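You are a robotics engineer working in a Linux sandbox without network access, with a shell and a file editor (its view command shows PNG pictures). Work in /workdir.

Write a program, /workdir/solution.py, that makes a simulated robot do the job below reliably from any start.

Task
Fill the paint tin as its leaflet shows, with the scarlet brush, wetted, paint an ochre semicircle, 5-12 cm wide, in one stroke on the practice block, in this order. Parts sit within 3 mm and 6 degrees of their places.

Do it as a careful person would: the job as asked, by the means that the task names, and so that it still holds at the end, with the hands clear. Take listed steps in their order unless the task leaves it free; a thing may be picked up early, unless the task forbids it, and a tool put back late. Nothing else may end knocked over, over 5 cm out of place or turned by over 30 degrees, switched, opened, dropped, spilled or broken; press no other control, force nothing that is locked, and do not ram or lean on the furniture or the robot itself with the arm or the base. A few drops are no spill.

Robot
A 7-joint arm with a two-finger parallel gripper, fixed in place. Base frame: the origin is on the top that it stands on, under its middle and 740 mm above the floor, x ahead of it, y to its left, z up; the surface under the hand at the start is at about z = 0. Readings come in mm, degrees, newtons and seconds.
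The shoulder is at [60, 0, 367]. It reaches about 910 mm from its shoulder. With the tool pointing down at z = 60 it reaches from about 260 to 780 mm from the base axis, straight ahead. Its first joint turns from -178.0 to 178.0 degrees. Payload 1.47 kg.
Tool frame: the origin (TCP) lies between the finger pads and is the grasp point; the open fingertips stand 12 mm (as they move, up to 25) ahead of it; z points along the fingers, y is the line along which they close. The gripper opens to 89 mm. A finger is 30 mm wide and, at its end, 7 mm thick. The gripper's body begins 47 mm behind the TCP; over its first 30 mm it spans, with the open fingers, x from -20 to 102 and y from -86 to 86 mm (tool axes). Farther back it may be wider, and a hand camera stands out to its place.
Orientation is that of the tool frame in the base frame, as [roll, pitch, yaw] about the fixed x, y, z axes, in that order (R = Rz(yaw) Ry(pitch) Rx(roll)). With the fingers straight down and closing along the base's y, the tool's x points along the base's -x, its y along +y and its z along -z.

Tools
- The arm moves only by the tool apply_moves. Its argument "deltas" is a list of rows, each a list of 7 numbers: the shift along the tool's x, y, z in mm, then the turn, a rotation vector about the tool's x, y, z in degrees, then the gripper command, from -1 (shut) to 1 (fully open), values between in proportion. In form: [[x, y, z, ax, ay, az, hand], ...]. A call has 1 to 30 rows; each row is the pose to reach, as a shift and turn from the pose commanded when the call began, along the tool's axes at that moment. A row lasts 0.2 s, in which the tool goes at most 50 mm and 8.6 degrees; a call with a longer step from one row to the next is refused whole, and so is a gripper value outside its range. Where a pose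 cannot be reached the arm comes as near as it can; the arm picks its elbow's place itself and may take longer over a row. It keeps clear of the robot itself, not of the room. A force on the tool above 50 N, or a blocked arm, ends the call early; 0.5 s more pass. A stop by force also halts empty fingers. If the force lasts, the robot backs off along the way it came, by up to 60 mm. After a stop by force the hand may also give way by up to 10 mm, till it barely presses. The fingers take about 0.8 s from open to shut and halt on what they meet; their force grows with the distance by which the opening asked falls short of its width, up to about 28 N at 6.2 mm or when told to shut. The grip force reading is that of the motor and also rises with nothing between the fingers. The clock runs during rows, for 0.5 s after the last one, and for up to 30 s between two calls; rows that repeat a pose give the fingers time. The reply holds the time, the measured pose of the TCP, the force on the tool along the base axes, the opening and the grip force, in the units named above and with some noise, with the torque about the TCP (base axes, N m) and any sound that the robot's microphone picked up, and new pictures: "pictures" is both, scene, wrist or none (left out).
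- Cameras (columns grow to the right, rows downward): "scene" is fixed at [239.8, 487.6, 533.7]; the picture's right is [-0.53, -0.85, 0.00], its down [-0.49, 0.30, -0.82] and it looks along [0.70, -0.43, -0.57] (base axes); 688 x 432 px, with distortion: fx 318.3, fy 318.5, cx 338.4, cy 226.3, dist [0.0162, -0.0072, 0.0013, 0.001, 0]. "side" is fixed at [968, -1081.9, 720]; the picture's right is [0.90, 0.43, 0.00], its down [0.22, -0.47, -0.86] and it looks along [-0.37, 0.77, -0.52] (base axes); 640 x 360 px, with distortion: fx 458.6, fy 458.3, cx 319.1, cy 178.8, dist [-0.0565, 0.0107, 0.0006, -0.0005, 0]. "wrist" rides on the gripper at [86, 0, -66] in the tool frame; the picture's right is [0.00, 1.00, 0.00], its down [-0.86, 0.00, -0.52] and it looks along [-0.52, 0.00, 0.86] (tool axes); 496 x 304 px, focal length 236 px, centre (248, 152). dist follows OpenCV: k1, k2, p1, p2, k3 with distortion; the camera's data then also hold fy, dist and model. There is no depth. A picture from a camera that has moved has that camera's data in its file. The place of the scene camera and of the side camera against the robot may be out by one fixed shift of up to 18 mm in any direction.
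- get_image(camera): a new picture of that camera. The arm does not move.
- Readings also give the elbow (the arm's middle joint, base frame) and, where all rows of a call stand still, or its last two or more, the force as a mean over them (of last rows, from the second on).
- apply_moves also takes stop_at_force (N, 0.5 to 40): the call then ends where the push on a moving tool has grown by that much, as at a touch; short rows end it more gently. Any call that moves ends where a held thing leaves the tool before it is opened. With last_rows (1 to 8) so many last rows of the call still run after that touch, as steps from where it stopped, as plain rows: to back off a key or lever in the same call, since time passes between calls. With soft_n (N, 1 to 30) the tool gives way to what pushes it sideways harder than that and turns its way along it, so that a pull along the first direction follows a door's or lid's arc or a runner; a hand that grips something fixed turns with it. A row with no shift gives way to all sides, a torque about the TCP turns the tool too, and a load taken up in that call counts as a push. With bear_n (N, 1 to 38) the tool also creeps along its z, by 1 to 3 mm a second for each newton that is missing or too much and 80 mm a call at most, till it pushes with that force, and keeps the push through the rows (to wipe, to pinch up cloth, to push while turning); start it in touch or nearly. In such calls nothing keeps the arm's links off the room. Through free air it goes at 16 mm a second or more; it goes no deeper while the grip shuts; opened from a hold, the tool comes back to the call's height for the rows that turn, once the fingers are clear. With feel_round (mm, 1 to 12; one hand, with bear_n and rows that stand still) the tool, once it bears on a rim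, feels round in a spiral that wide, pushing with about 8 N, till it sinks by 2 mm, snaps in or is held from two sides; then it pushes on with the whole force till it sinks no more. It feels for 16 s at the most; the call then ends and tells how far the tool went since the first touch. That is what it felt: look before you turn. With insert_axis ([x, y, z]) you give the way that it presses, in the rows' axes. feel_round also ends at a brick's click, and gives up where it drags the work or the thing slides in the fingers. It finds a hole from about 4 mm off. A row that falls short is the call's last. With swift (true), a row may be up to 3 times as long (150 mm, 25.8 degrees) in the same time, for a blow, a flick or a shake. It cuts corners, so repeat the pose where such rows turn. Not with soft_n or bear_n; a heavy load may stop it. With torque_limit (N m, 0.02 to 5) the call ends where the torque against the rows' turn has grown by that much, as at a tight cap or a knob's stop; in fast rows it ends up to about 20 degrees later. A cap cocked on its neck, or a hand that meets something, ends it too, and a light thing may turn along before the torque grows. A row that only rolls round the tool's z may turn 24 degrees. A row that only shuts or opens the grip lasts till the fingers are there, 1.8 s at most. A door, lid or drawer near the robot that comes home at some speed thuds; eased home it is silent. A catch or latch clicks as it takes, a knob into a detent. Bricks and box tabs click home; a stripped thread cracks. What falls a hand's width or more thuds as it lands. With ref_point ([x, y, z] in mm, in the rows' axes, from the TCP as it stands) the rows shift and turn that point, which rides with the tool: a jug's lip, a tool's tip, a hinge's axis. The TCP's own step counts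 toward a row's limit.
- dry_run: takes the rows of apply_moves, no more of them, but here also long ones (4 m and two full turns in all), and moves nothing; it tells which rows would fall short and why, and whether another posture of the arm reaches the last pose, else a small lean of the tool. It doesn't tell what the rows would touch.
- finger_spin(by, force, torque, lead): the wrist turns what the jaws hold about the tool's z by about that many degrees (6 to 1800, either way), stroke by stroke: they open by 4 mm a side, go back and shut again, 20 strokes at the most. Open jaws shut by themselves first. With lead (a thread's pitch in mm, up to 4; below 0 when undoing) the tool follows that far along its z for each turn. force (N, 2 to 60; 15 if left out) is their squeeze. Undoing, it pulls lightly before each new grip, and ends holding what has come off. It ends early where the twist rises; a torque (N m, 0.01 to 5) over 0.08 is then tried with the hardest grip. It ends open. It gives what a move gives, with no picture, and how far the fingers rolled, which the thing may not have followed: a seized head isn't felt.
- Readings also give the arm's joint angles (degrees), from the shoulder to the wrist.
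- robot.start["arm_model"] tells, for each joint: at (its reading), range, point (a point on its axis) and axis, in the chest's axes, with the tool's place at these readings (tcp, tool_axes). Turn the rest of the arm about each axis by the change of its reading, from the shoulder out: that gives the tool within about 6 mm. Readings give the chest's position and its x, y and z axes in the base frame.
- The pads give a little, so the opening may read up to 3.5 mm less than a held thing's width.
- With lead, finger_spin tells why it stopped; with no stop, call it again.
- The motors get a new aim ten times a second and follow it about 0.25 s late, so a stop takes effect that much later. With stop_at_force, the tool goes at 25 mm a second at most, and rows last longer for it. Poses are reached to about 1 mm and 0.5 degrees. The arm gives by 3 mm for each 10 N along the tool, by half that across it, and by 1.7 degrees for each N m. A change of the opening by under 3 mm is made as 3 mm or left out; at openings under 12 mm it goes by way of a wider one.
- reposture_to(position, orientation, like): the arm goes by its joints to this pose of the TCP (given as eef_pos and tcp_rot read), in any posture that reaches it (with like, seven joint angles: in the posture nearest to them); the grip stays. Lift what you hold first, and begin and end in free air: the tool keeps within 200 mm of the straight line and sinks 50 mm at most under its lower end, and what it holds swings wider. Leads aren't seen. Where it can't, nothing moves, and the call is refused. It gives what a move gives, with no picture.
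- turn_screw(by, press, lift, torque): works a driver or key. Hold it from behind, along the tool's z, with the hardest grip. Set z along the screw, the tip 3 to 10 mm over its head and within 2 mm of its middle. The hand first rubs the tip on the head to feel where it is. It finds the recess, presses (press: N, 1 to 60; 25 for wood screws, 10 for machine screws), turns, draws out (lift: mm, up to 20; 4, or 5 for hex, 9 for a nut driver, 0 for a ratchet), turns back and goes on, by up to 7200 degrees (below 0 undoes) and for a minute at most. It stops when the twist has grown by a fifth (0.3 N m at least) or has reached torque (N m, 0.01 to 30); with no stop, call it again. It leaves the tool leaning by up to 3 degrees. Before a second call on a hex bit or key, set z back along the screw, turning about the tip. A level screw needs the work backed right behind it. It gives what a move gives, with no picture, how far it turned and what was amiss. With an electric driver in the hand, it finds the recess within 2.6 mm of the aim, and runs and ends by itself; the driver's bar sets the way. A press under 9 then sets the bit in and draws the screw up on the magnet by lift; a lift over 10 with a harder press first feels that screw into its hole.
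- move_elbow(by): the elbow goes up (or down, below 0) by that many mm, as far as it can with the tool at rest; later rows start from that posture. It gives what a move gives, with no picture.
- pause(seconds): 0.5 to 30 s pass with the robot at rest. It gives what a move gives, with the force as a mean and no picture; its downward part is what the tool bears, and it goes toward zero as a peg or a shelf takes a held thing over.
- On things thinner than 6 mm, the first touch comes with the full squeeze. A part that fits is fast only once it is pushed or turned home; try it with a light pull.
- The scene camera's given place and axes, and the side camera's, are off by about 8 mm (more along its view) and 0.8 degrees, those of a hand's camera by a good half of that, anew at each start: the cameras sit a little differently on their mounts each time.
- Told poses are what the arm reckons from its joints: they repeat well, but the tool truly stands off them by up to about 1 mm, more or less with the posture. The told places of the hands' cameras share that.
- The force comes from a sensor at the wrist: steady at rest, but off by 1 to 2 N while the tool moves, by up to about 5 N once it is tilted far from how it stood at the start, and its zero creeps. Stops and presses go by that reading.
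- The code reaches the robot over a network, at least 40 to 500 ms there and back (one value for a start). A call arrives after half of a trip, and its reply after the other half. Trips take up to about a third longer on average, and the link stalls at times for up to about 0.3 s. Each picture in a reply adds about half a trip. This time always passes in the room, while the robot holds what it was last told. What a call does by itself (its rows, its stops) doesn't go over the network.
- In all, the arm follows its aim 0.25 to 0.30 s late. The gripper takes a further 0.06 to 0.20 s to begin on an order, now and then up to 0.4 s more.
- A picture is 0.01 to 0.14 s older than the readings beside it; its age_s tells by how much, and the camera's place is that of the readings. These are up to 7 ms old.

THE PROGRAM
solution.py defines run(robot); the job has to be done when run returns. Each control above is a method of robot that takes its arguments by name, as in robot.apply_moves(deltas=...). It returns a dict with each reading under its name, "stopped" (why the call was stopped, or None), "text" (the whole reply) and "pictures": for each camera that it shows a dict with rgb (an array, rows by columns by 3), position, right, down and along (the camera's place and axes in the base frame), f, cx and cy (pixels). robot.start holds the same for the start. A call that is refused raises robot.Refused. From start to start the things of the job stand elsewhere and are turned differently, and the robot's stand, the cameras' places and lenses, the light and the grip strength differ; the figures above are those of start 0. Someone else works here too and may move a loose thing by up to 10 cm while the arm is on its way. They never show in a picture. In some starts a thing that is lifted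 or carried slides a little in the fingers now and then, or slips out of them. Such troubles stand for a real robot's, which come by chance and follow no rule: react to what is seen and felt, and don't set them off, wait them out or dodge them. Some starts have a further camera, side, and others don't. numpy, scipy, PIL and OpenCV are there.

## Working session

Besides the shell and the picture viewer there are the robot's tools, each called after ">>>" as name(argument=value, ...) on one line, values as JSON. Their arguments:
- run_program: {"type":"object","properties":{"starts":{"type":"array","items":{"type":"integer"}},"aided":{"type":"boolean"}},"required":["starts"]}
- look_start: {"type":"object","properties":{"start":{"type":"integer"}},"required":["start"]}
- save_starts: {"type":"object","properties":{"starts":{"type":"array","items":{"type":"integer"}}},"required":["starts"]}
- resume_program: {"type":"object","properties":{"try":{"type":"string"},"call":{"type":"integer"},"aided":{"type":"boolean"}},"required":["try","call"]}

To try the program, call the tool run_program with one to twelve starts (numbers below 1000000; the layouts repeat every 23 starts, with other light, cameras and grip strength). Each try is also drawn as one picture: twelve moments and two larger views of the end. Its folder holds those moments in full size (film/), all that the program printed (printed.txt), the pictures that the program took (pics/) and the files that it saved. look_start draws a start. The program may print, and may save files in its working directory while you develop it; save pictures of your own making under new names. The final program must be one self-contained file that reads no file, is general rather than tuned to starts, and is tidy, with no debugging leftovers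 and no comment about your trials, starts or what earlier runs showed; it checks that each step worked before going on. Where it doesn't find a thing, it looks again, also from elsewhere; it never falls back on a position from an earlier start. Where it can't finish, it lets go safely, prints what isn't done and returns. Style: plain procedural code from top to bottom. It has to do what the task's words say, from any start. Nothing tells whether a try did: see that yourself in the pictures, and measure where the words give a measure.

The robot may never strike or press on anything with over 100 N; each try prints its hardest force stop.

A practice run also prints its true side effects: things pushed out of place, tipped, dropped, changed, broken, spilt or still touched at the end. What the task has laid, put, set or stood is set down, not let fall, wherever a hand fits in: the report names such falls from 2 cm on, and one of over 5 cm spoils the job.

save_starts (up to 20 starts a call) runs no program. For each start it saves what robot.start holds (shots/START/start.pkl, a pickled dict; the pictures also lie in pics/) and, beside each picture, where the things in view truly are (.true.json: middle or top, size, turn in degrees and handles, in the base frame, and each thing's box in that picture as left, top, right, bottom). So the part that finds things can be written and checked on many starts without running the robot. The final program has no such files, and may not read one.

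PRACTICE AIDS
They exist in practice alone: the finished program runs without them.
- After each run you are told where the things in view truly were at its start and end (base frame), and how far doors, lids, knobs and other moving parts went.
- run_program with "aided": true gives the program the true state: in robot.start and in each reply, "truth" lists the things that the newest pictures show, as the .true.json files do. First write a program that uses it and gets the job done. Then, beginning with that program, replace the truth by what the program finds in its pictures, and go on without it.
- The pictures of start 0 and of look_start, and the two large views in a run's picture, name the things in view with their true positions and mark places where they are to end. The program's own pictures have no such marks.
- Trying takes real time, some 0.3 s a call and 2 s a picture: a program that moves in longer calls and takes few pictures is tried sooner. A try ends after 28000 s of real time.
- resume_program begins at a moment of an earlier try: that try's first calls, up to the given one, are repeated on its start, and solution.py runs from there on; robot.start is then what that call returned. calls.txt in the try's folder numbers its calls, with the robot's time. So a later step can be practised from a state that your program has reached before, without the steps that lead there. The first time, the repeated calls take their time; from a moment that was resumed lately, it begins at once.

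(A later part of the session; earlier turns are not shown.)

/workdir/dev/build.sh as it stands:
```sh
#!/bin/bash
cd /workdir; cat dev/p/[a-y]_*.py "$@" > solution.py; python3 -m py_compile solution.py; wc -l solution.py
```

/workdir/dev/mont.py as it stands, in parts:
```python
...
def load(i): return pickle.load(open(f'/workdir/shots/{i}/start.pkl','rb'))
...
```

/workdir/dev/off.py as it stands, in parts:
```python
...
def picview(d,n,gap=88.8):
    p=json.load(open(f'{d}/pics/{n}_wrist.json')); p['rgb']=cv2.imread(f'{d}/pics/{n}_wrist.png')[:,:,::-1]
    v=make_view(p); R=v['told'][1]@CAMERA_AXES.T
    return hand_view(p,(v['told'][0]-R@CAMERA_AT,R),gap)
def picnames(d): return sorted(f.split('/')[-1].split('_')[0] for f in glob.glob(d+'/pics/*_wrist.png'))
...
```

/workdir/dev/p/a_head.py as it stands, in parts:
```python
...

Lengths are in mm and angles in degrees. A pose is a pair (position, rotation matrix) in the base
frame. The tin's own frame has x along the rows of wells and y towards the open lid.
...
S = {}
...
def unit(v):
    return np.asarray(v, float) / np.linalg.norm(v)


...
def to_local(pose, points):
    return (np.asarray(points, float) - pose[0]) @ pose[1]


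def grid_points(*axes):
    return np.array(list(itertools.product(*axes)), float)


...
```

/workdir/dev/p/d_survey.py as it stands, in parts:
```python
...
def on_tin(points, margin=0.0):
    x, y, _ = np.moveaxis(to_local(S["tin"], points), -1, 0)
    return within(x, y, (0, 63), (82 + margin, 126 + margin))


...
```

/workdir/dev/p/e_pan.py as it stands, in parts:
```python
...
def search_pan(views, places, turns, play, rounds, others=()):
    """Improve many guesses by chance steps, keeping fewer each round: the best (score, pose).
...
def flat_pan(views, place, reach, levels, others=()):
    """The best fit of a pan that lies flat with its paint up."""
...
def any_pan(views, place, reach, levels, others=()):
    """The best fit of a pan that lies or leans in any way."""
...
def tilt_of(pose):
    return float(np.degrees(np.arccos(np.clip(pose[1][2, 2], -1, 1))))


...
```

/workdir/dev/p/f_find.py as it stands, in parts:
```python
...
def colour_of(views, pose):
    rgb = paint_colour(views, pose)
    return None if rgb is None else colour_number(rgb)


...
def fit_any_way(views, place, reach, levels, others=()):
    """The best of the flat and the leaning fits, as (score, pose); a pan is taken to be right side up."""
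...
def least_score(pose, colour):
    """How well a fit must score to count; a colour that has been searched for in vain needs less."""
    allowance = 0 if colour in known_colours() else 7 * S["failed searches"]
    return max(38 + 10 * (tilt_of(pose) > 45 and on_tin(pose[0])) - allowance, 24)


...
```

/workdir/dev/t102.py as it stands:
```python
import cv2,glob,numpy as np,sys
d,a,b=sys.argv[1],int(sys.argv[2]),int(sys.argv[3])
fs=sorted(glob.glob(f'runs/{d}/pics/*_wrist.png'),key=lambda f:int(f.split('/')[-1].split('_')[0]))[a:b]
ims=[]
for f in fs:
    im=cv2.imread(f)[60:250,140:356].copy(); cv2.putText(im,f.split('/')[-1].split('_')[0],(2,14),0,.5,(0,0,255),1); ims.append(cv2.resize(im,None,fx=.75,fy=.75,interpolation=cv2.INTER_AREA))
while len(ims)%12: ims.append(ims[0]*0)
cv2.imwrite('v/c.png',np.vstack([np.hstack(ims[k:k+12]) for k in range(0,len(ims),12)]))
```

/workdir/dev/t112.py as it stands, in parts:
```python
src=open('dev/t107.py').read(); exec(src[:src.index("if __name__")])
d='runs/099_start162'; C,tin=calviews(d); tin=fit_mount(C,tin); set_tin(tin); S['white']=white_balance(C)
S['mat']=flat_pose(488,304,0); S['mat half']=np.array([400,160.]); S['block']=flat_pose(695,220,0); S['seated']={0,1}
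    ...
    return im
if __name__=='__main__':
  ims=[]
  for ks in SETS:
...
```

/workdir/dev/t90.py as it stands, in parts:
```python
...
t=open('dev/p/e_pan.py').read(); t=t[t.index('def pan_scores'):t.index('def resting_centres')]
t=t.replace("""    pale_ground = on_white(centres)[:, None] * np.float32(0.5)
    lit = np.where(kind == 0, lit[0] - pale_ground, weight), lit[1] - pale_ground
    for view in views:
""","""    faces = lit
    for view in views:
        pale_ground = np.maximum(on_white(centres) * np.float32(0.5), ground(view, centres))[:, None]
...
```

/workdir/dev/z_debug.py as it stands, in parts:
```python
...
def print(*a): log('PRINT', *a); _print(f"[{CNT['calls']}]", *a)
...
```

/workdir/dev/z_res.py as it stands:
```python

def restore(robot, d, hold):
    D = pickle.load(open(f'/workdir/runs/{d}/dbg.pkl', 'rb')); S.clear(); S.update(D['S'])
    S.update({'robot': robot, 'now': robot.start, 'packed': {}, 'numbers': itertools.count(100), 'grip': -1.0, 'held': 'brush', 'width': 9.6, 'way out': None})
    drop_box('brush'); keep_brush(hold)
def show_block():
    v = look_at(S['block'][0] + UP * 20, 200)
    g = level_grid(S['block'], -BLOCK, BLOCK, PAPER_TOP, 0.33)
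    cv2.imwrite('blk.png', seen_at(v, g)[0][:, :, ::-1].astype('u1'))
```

View /workdir/v/c.png

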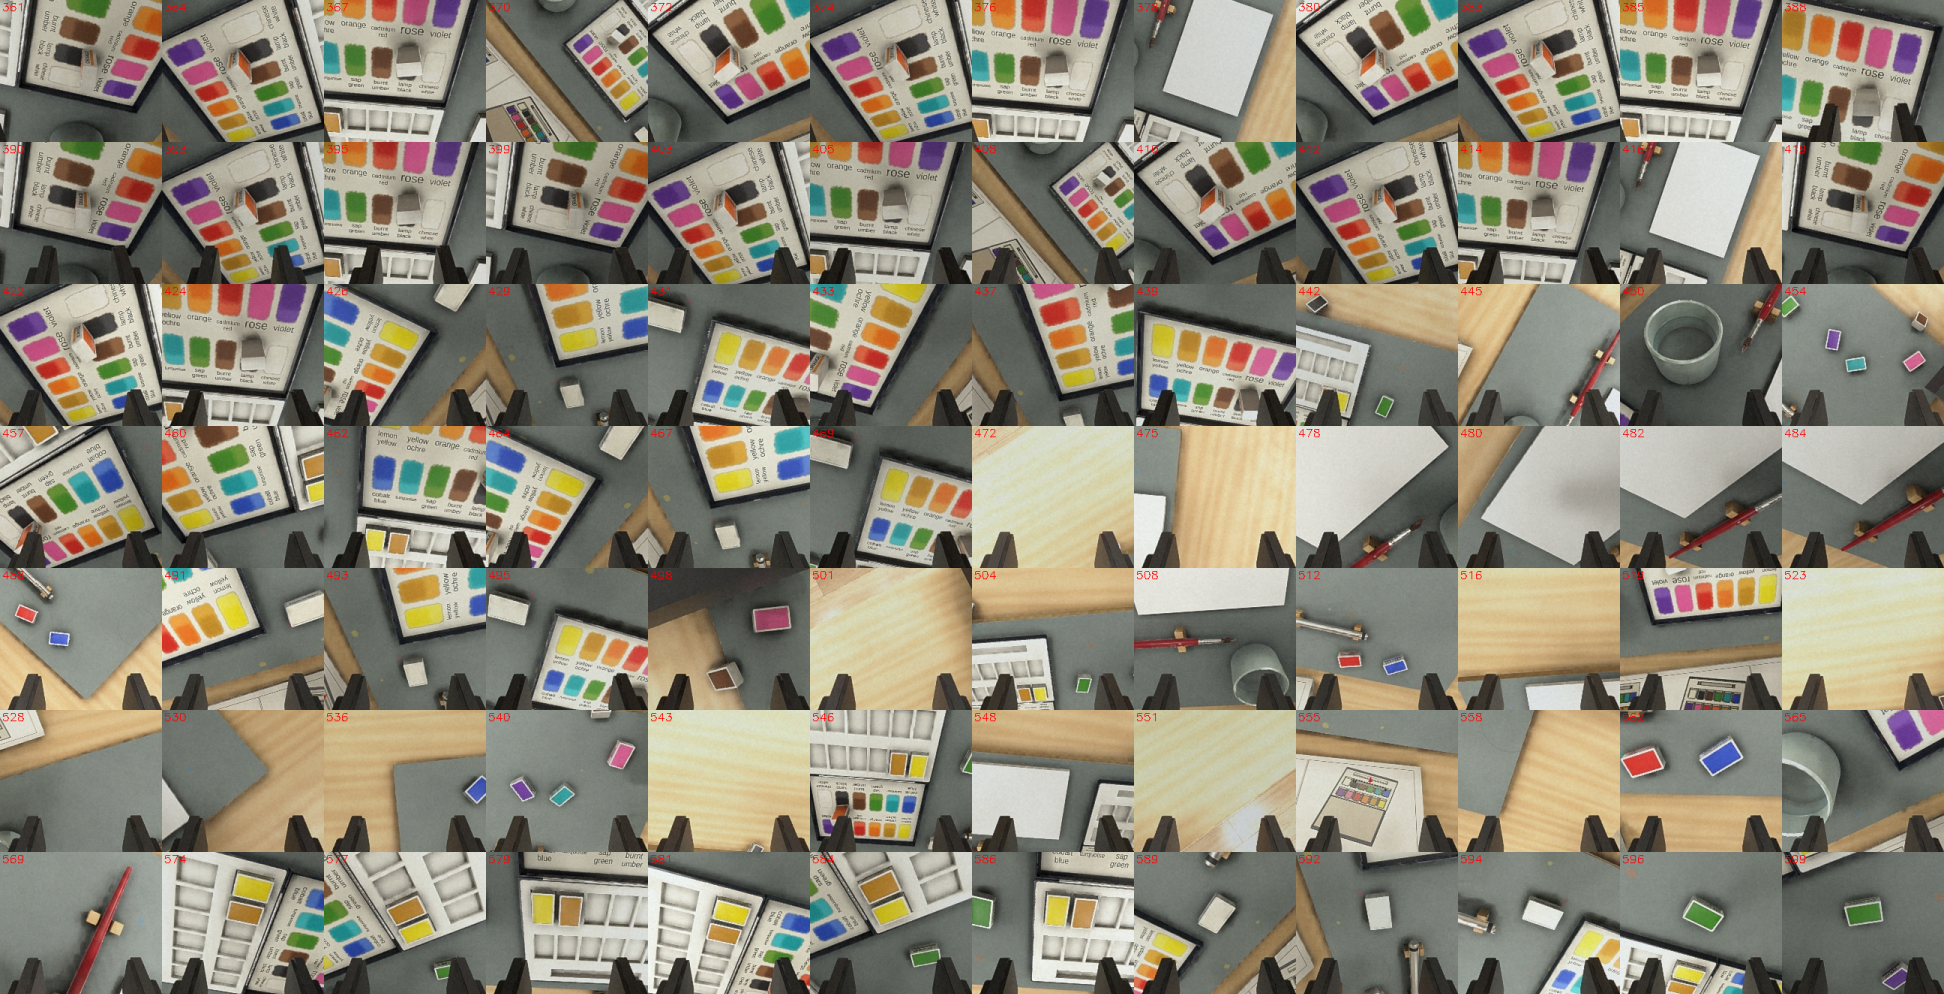

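```bash
cd /workdir && sed -i 's/else 7 \* S\["failed searches"\]/else 10 * S["failed searches"]/' dev/p/f_find.py && python3 - <<'E'
s=open('/workdir/dev/z_res.py').read()
s=s.replace('S["failed searches"] = 1','S["failed searches"] = 2')
s=s.replace("for p in S[\"pans\"]])","for p in S[\"pans\"] if p['colour'] in (2,None)])")
s+='''
_n = itertools.count()
def command(name, _c=command, **a):
    if next(_n) > 260: raise SystemExit
    return _c(name, **a)
def examine_spots(spots, enough, apart=20, _e=examine_spots):
    return _e([s for s in spots if np.linalg.norm(s[:2] - [523, 250]) < 170], enough, apart)
'''
open('/workdir/dev/z_res.py','w').write(s)
E
dev/build.sh dev/z_res.py
```

```text
2339 solution.py
```

>>> resume_program(try="099_start162", call=214, aided=false)

```text
start 162: the program ran to its end; ended at 959 s after 261 calls; force stops 0; side effects: none; picture: runs/101_start162/film.png
truly, at the start (base frame, mm): studio paint tin middle [490.0, 230.0, 17.0], turned 0.0 degrees; lemon yellow whole pan middle [285.0, 69.0, 6.0], turned 3.0 degrees; yellow ochre whole pan middle [175.0, 28.0, 6.0], turned -94.0 degrees; orange whole pan middle [516.0, 447.0, 18.0], turned -37.0 degrees; cadmium red whole pan middle [254.0, 426.0, 18.0], turned -70.0 degrees; rose whole pan middle [158.0, 193.0, 18.0], turned 166.0 degrees; violet whole pan middle [276.0, 250.0, 18.0], turned -150.0 degrees; cobalt blue whole pan middle [190.0, 420.0, 18.0], turned -53.0 degrees; turquoise whole pan middle [224.0, 256.0, 18.0], turned 140.0 degrees; sap green whole pan middle [363.0, 257.0, 18.0], turned 170.0 degrees; burnt umber whole pan middle [191.0, 138.0, 14.0], turned 6.0 degrees; lamp black whole pan middle [509.0, 129.0, 12.0], turned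 -28.0 degrees; chinese white whole pan middle [373.0, 408.0, 18.0], turned 90.0 degrees; travel brush tube middle [290.0, 380.0, 24.0], turned 0.0 degrees; scarlet brush middle [765.0, 320.0, 27.0], turned 180.0 degrees; practice block middle [695.0, 220.0, 16.0], turned 0.0 degrees
truly, at the end (base frame, mm): studio paint tin middle [490.0, 230.0, 17.0], turned 0.0 degrees; lemon yellow whole pan middle [430.0, 266.0, 22.0], turned 180.0 degrees; yellow ochre whole pan middle [454.0, 265.0, 22.0], turned -180.0 degrees; orange whole pan middle [525.0, 348.0, 29.0], turned 11.0 degrees; cadmium red whole pan middle [254.0, 426.0, 18.0], turned -70.0 degrees; rose whole pan middle [158.0, 193.0, 18.0], turned 166.0 degrees; violet whole pan middle [276.0, 250.0, 18.0], turned -150.0 degrees; cobalt blue whole pan middle [190.0, 420.0, 18.0], turned -53.0 degrees; turquoise whole pan middle [224.0, 256.0, 18.0], turned 140.0 degrees; sap green whole pan middle [363.0, 257.0, 18.0], turned 170.0 degrees; burnt umber whole pan middle [191.0, 138.0, 14.0], turned 6.0 degrees; lamp black whole pan middle [509.0, 129.0, 12.0], turned -28.0 degrees; chinese white whole pan middle [373.0, 408.0, 18.0], turned 90.0 degrees; travel brush tube middle [290.0, 380.0, 24.0], turned 0.0 degrees; scarlet brush middle [765.0, 320.0, 27.0], turned 180.0 degrees; practice block middle [695.0, 220.0, 16.0], turned 0.0 degrees
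[(None, [522.0, 349.0, 28.0], 91)]
Trying again: the pan did not show as it was
[]
Trying again: a pan was not found
[]
```

```bash
cd /workdir && python3 dev/t102.py 101_start162 18 54; python3 - <<'E'
import cv2
im=cv2.imread('/workdir/v/c.png'); print(im.shape)
E
```

```text
(426, 1944, 3)
```

View /workdir/v/c.png

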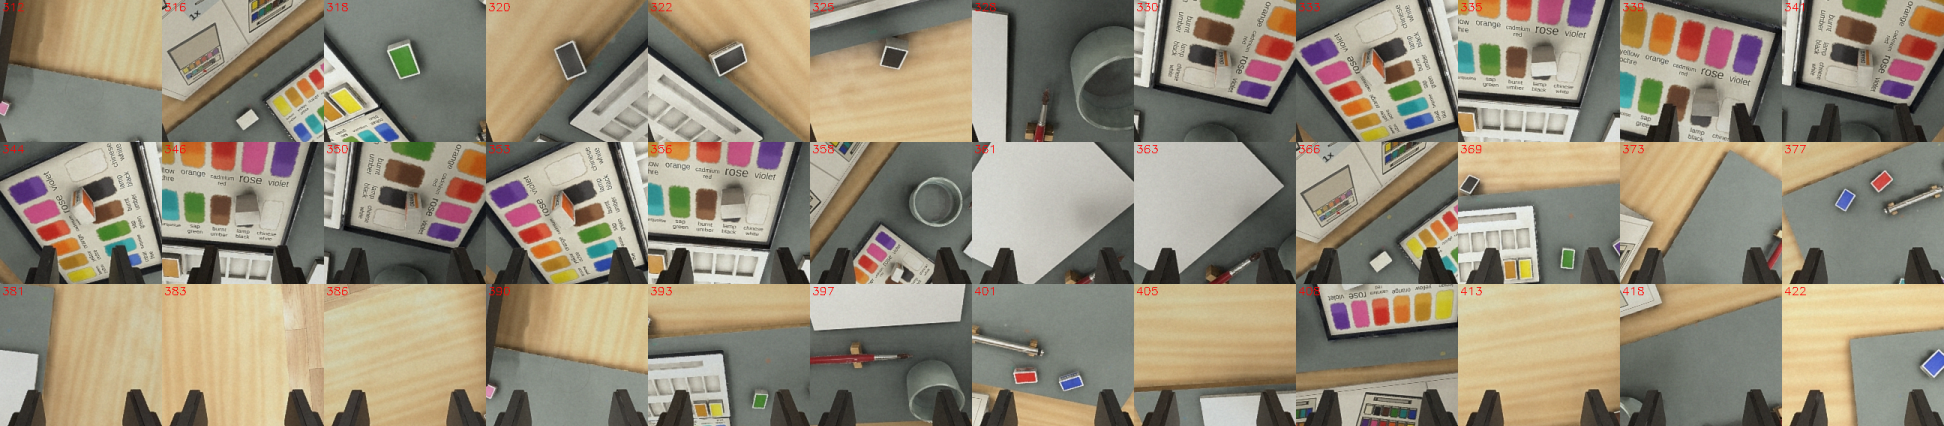

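```bash
cd /workdir && dev/build.sh && cat > dev/t113.py <<'E'
src=open('dev/t112.py').read(); exec(src[:src.index("if __name__=='__main__':\n  ims")])
T=[]
for dd in ('runs/099_start162','runs/100_start162','runs/101_start162'):
    names=sorted(picnames(dd),key=int); A=[]
    for k in names:
        p=json.load(open(f'{dd}/pics/{k}_wrist.json')); line=np.c_[p['right'],p['down'],p['along']]@unit([0,-.08,1]); A.append(np.array(p['position'])+165*line)
    j=0
    while j<len(names)-2:
        if int(names[j])>214 and np.ptp(A[j:j+3],axis=0).max()<2.5 and on_tin(A[j],-5): T.append((dd,names[j:j+3],A[j])); j+=3
        else: j+=1
P=np.array([522.5,348.2,29])
near=[t for t in T if np.linalg.norm((t[2]-P)[:2])<14]; far=[t for t in T if np.linalg.norm((t[2]-P)[:2])>40 and to_local(tin,t[2])[1]>70]
print(len(near),len(far))
pickle.dump((near,far),open('dev/trip.pkl','wb'))
def standing(views,place,reach,levels):
    spread = np.arange(-reach, reach + 0.1, 1.6)
    G=grid_points(spread,spread,levels,np.arange(0,360,10))
    turns=(Rotation.from_euler('z',G[:,3:],degrees=True)*Rotation.from_euler('x',90,degrees=True)).as_matrix()
    return search_pan(views,G[:,:3]+place*[1,1,0],turns,np.array([1,1,.8,0,0,5]),[(30, 20, 1), (10, 30, 0.5), (4, 40, 0.25), (2, 40, 0.12), (1, 1, 0.1)])
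for dd,ks,place in near[::4][:14]+near[-4:]+far[::5][:10]:
    views=[picview(dd,k,50) for k in ks]; t0=time.time()
    f=fit_any_way(views,place,11,[14.]); t1=time.time(); s=standing(views,place,11,[14.])
    print(dd[5:8],ks[0],place[:2].round(),'first %.0f/%.0f'%(flat_pan(views[:1],place,11,[14.])[0],any_pan(views[:1],place,11,[14.])[0]),'any %.0f off %.0f tilt %.0f'%(f[0],np.linalg.norm(f[1][0]-P),tilt_of(f[1])),colour_of(views,f[1]),'| standing %.0f off %.1f'%(s[0],np.linalg.norm(s[1][0]-P)),colour_of(views,s[1]),'%.1f %.1f s'%(t1-t0,time.time()-t1),flush=True)
E
timeout 500 python3 dev/t113.py
```

```text
2306 solution.py
74 29
099 229 [522. 343.] first 12/75 any 41 off 1 tilt 91 2 | standing 39 off 1.0 2 1.3 0.3 s
099 664 [519. 354.] first 19/66 any 38 off 2 tilt 91 None | standing 37 off 1.1 None 1.1 0.3 s
099 1045 [519. 354.] first 17/64 any 36 off 2 tilt 92 None | standing 38 off 1.5 None 1.0 0.3 s
099 1475 [519. 353.] first 15/67 any 42 off 1 tilt 91 None | standing 38 off 1.4 None 1.1 0.3 s
099 1881 [519. 354.] first 15/66 any 36 off 1 tilt 91 None | standing 35 off 1.0 None 1.1 0.4 s
100 380 [518. 351.] first 16/72 any 43 off 1 tilt 91 None | standing 38 off 0.7 2 1.0 0.3 s
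100 419 [516. 351.] first 11/28 any 25 off 2 tilt 91 None | standing 24 off 1.5 None 1.1 0.4 s
100 694 [521. 343.] first 8/32 any 27 off 2 tilt 91 None | standing 27 off 2.0 None 1.1 0.3 s
100 733 [523. 340.] first 8/74 any 43 off 1 tilt 92 2 | standing 41 off 1.1 2 1.0 0.3 s
100 972 [521. 349.] first 7/24 any 25 off 2 tilt 91 None | standing 24 off 1.9 None 1.1 0.3 s
100 1205 [521. 343.] first 13/35 any 23 off 1 tilt 90 None | standing 26 off 1.8 None 1.0 0.3 s
100 1452 [521. 351.] first 18/68 any 40 off 1 tilt 91 None | standing 36 off 1.2 2 1.0 0.3 s
100 1676 [521. 349.] first 8/29 any 26 off 2 tilt 91 None | standing 25 off 1.9 None 1.0 0.3 s
100 1902 [522. 343.] first 8/36 any 25 off 2 tilt 91 None | standing 23 off 1.4 None 1.0 0.3 s
101 330 [521. 344.] first 12/25 any 17 off 3 tilt 88 10 | standing 28 off 1.6 None 1.0 0.3 s
101 341 [521. 348.] first 7/29 any 25 off 2 tilt 90 None | standing 22 off 1.2 None 1.0 0.3 s
101 350 [521. 343.] first 9/37 any 28 off 2 tilt 91 None | standing 27 off 1.6 None 1.0 0.3 s
101 483 [522. 343.] first 10/31 any 26 off 2 tilt 92 None | standing 27 off 1.6 None 1.0 0.3 s
099 425 [427. 384.] first 15/62 any 11 off 102 tilt 73 0 | standing 10 off 103.2 0 1.0 0.3 s
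099 1075 [467. 383.] first 12/55 any 12 off 67 tilt 74 2 | standing 8 off 78.8 1 1.1 0.4 s
099 1505 [466. 382.] first 12/53 any 12 off 76 tilt 85 1 | standing 8 off 78.7 1 1.2 0.3 s
100 464 [426. 392.] first 17/55 any 14 off 101 tilt 87 0 | standing 9 off 101.5 0 1.0 0.3 s
100 1247 [451. 327.] first 8/53 any 12 off 66 tilt 87 7 | standing 3 off 75.5 7 1.0 0.4 s
100 1963 [475. 400.] first 12/47 any 11 off 69 tilt 84 2 | standing 8 off 68.3 2 1.1 0.4 s
```

```bash
cd /workdir && sed -i 's/else 10 \* S\["failed searches"\]/else 15 * S["failed searches"]/; s/- allowance, 24)/- allowance, 18)/' dev/p/f_find.py && sed -i 's/next(_n) > 260/next(_n) > 230/' dev/z_res.py && dev/build.sh dev/z_res.py
```

```text
2339 solution.py
```

>>> resume_program(try="099_start162", call=214, aided=false)

```text
start 162: the program ran to its end; ended at 672 s after 125 calls; force stops 0; side effects: none; picture: runs/102_start162/film.png
truly, at the start (base frame, mm): studio paint tin middle [490.0, 230.0, 17.0], turned 0.0 degrees; lemon yellow whole pan middle [285.0, 69.0, 6.0], turned 3.0 degrees; yellow ochre whole pan middle [175.0, 28.0, 6.0], turned -94.0 degrees; orange whole pan middle [516.0, 447.0, 18.0], turned -37.0 degrees; cadmium red whole pan middle [254.0, 426.0, 18.0], turned -70.0 degrees; rose whole pan middle [158.0, 193.0, 18.0], turned 166.0 degrees; violet whole pan middle [276.0, 250.0, 18.0], turned -150.0 degrees; cobalt blue whole pan middle [190.0, 420.0, 18.0], turned -53.0 degrees; turquoise whole pan middle [224.0, 256.0, 18.0], turned 140.0 degrees; sap green whole pan middle [363.0, 257.0, 18.0], turned 170.0 degrees; burnt umber whole pan middle [191.0, 138.0, 14.0], turned 6.0 degrees; lamp black whole pan middle [509.0, 129.0, 12.0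], turned -28.0 degrees; chinese white whole pan middle [373.0, 408.0, 18.0], turned 90.0 degrees; travel brush tube middle [290.0, 380.0, 24.0], turned 0.0 degrees; scarlet brush middle [765.0, 320.0, 27.0], turned 180.0 degrees; practice block middle [695.0, 220.0, 16.0], turned 0.0 degrees
truly, at the end (base frame, mm): studio paint tin middle [490.0, 230.0, 17.0], turned 0.0 degrees; lemon yellow whole pan middle [430.0, 266.0, 22.0], turned 180.0 degrees; yellow ochre whole pan middle [454.0, 265.0, 22.0], turned -180.0 degrees; orange whole pan middle [477.0, 266.0, 22.0], turned 0.0 degrees; cadmium red whole pan middle [254.0, 426.0, 18.0], turned -70.0 degrees; rose whole pan middle [158.0, 193.0, 18.0], turned 166.0 degrees; violet whole pan middle [276.0, 250.0, 18.0], turned -150.0 degrees; cobalt blue whole pan middle [190.0, 420.0, 18.0], turned -53.0 degrees; turquoise whole pan middle [224.0, 256.0, 18.0], turned 140.0 degrees; sap green whole pan middle [363.0, 257.0, 18.0], turned 170.0 degrees; burnt umber whole pan middle [191.0, 138.0, 14.0], turned 6.0 degrees; lamp black whole pan middle [509.0, 129.0, 12.0], turned -28.0 degrees; chinese white whole pan middle [373.0, 408.0, 18.0], turned 90.0 degrees; travel brush tube middle [290.0, 380.0, 24.0], turned 0.0 degrees; scarlet brush middle [765.0, 320.0, 27.0], turned 180.0 degrees; practice block middle [695.0, 220.0, 16.0], turned 0.0 degrees
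[(None, [523.0, 348.0, 28.0], 90)]
Trying again: the pan did not show as it was
[(None, [523.0, 348.0, 28.0], 90)]
[(2, [309.0, 202.0, 18.0], 0)]
```

```bash
cd /workdir && dev/build.sh && awk 'length>120' solution.py; cp solution.py dev/sol_v11.py; python3 -m pyflakes solution.py 2>/dev/null | head; rm -rf runs/100_start162/pics runs/091_*/film; df -h /workdir | tail -1
```

```text
2306 solution.py
/dev/vda        252G  4.5G   77G   6% /
```

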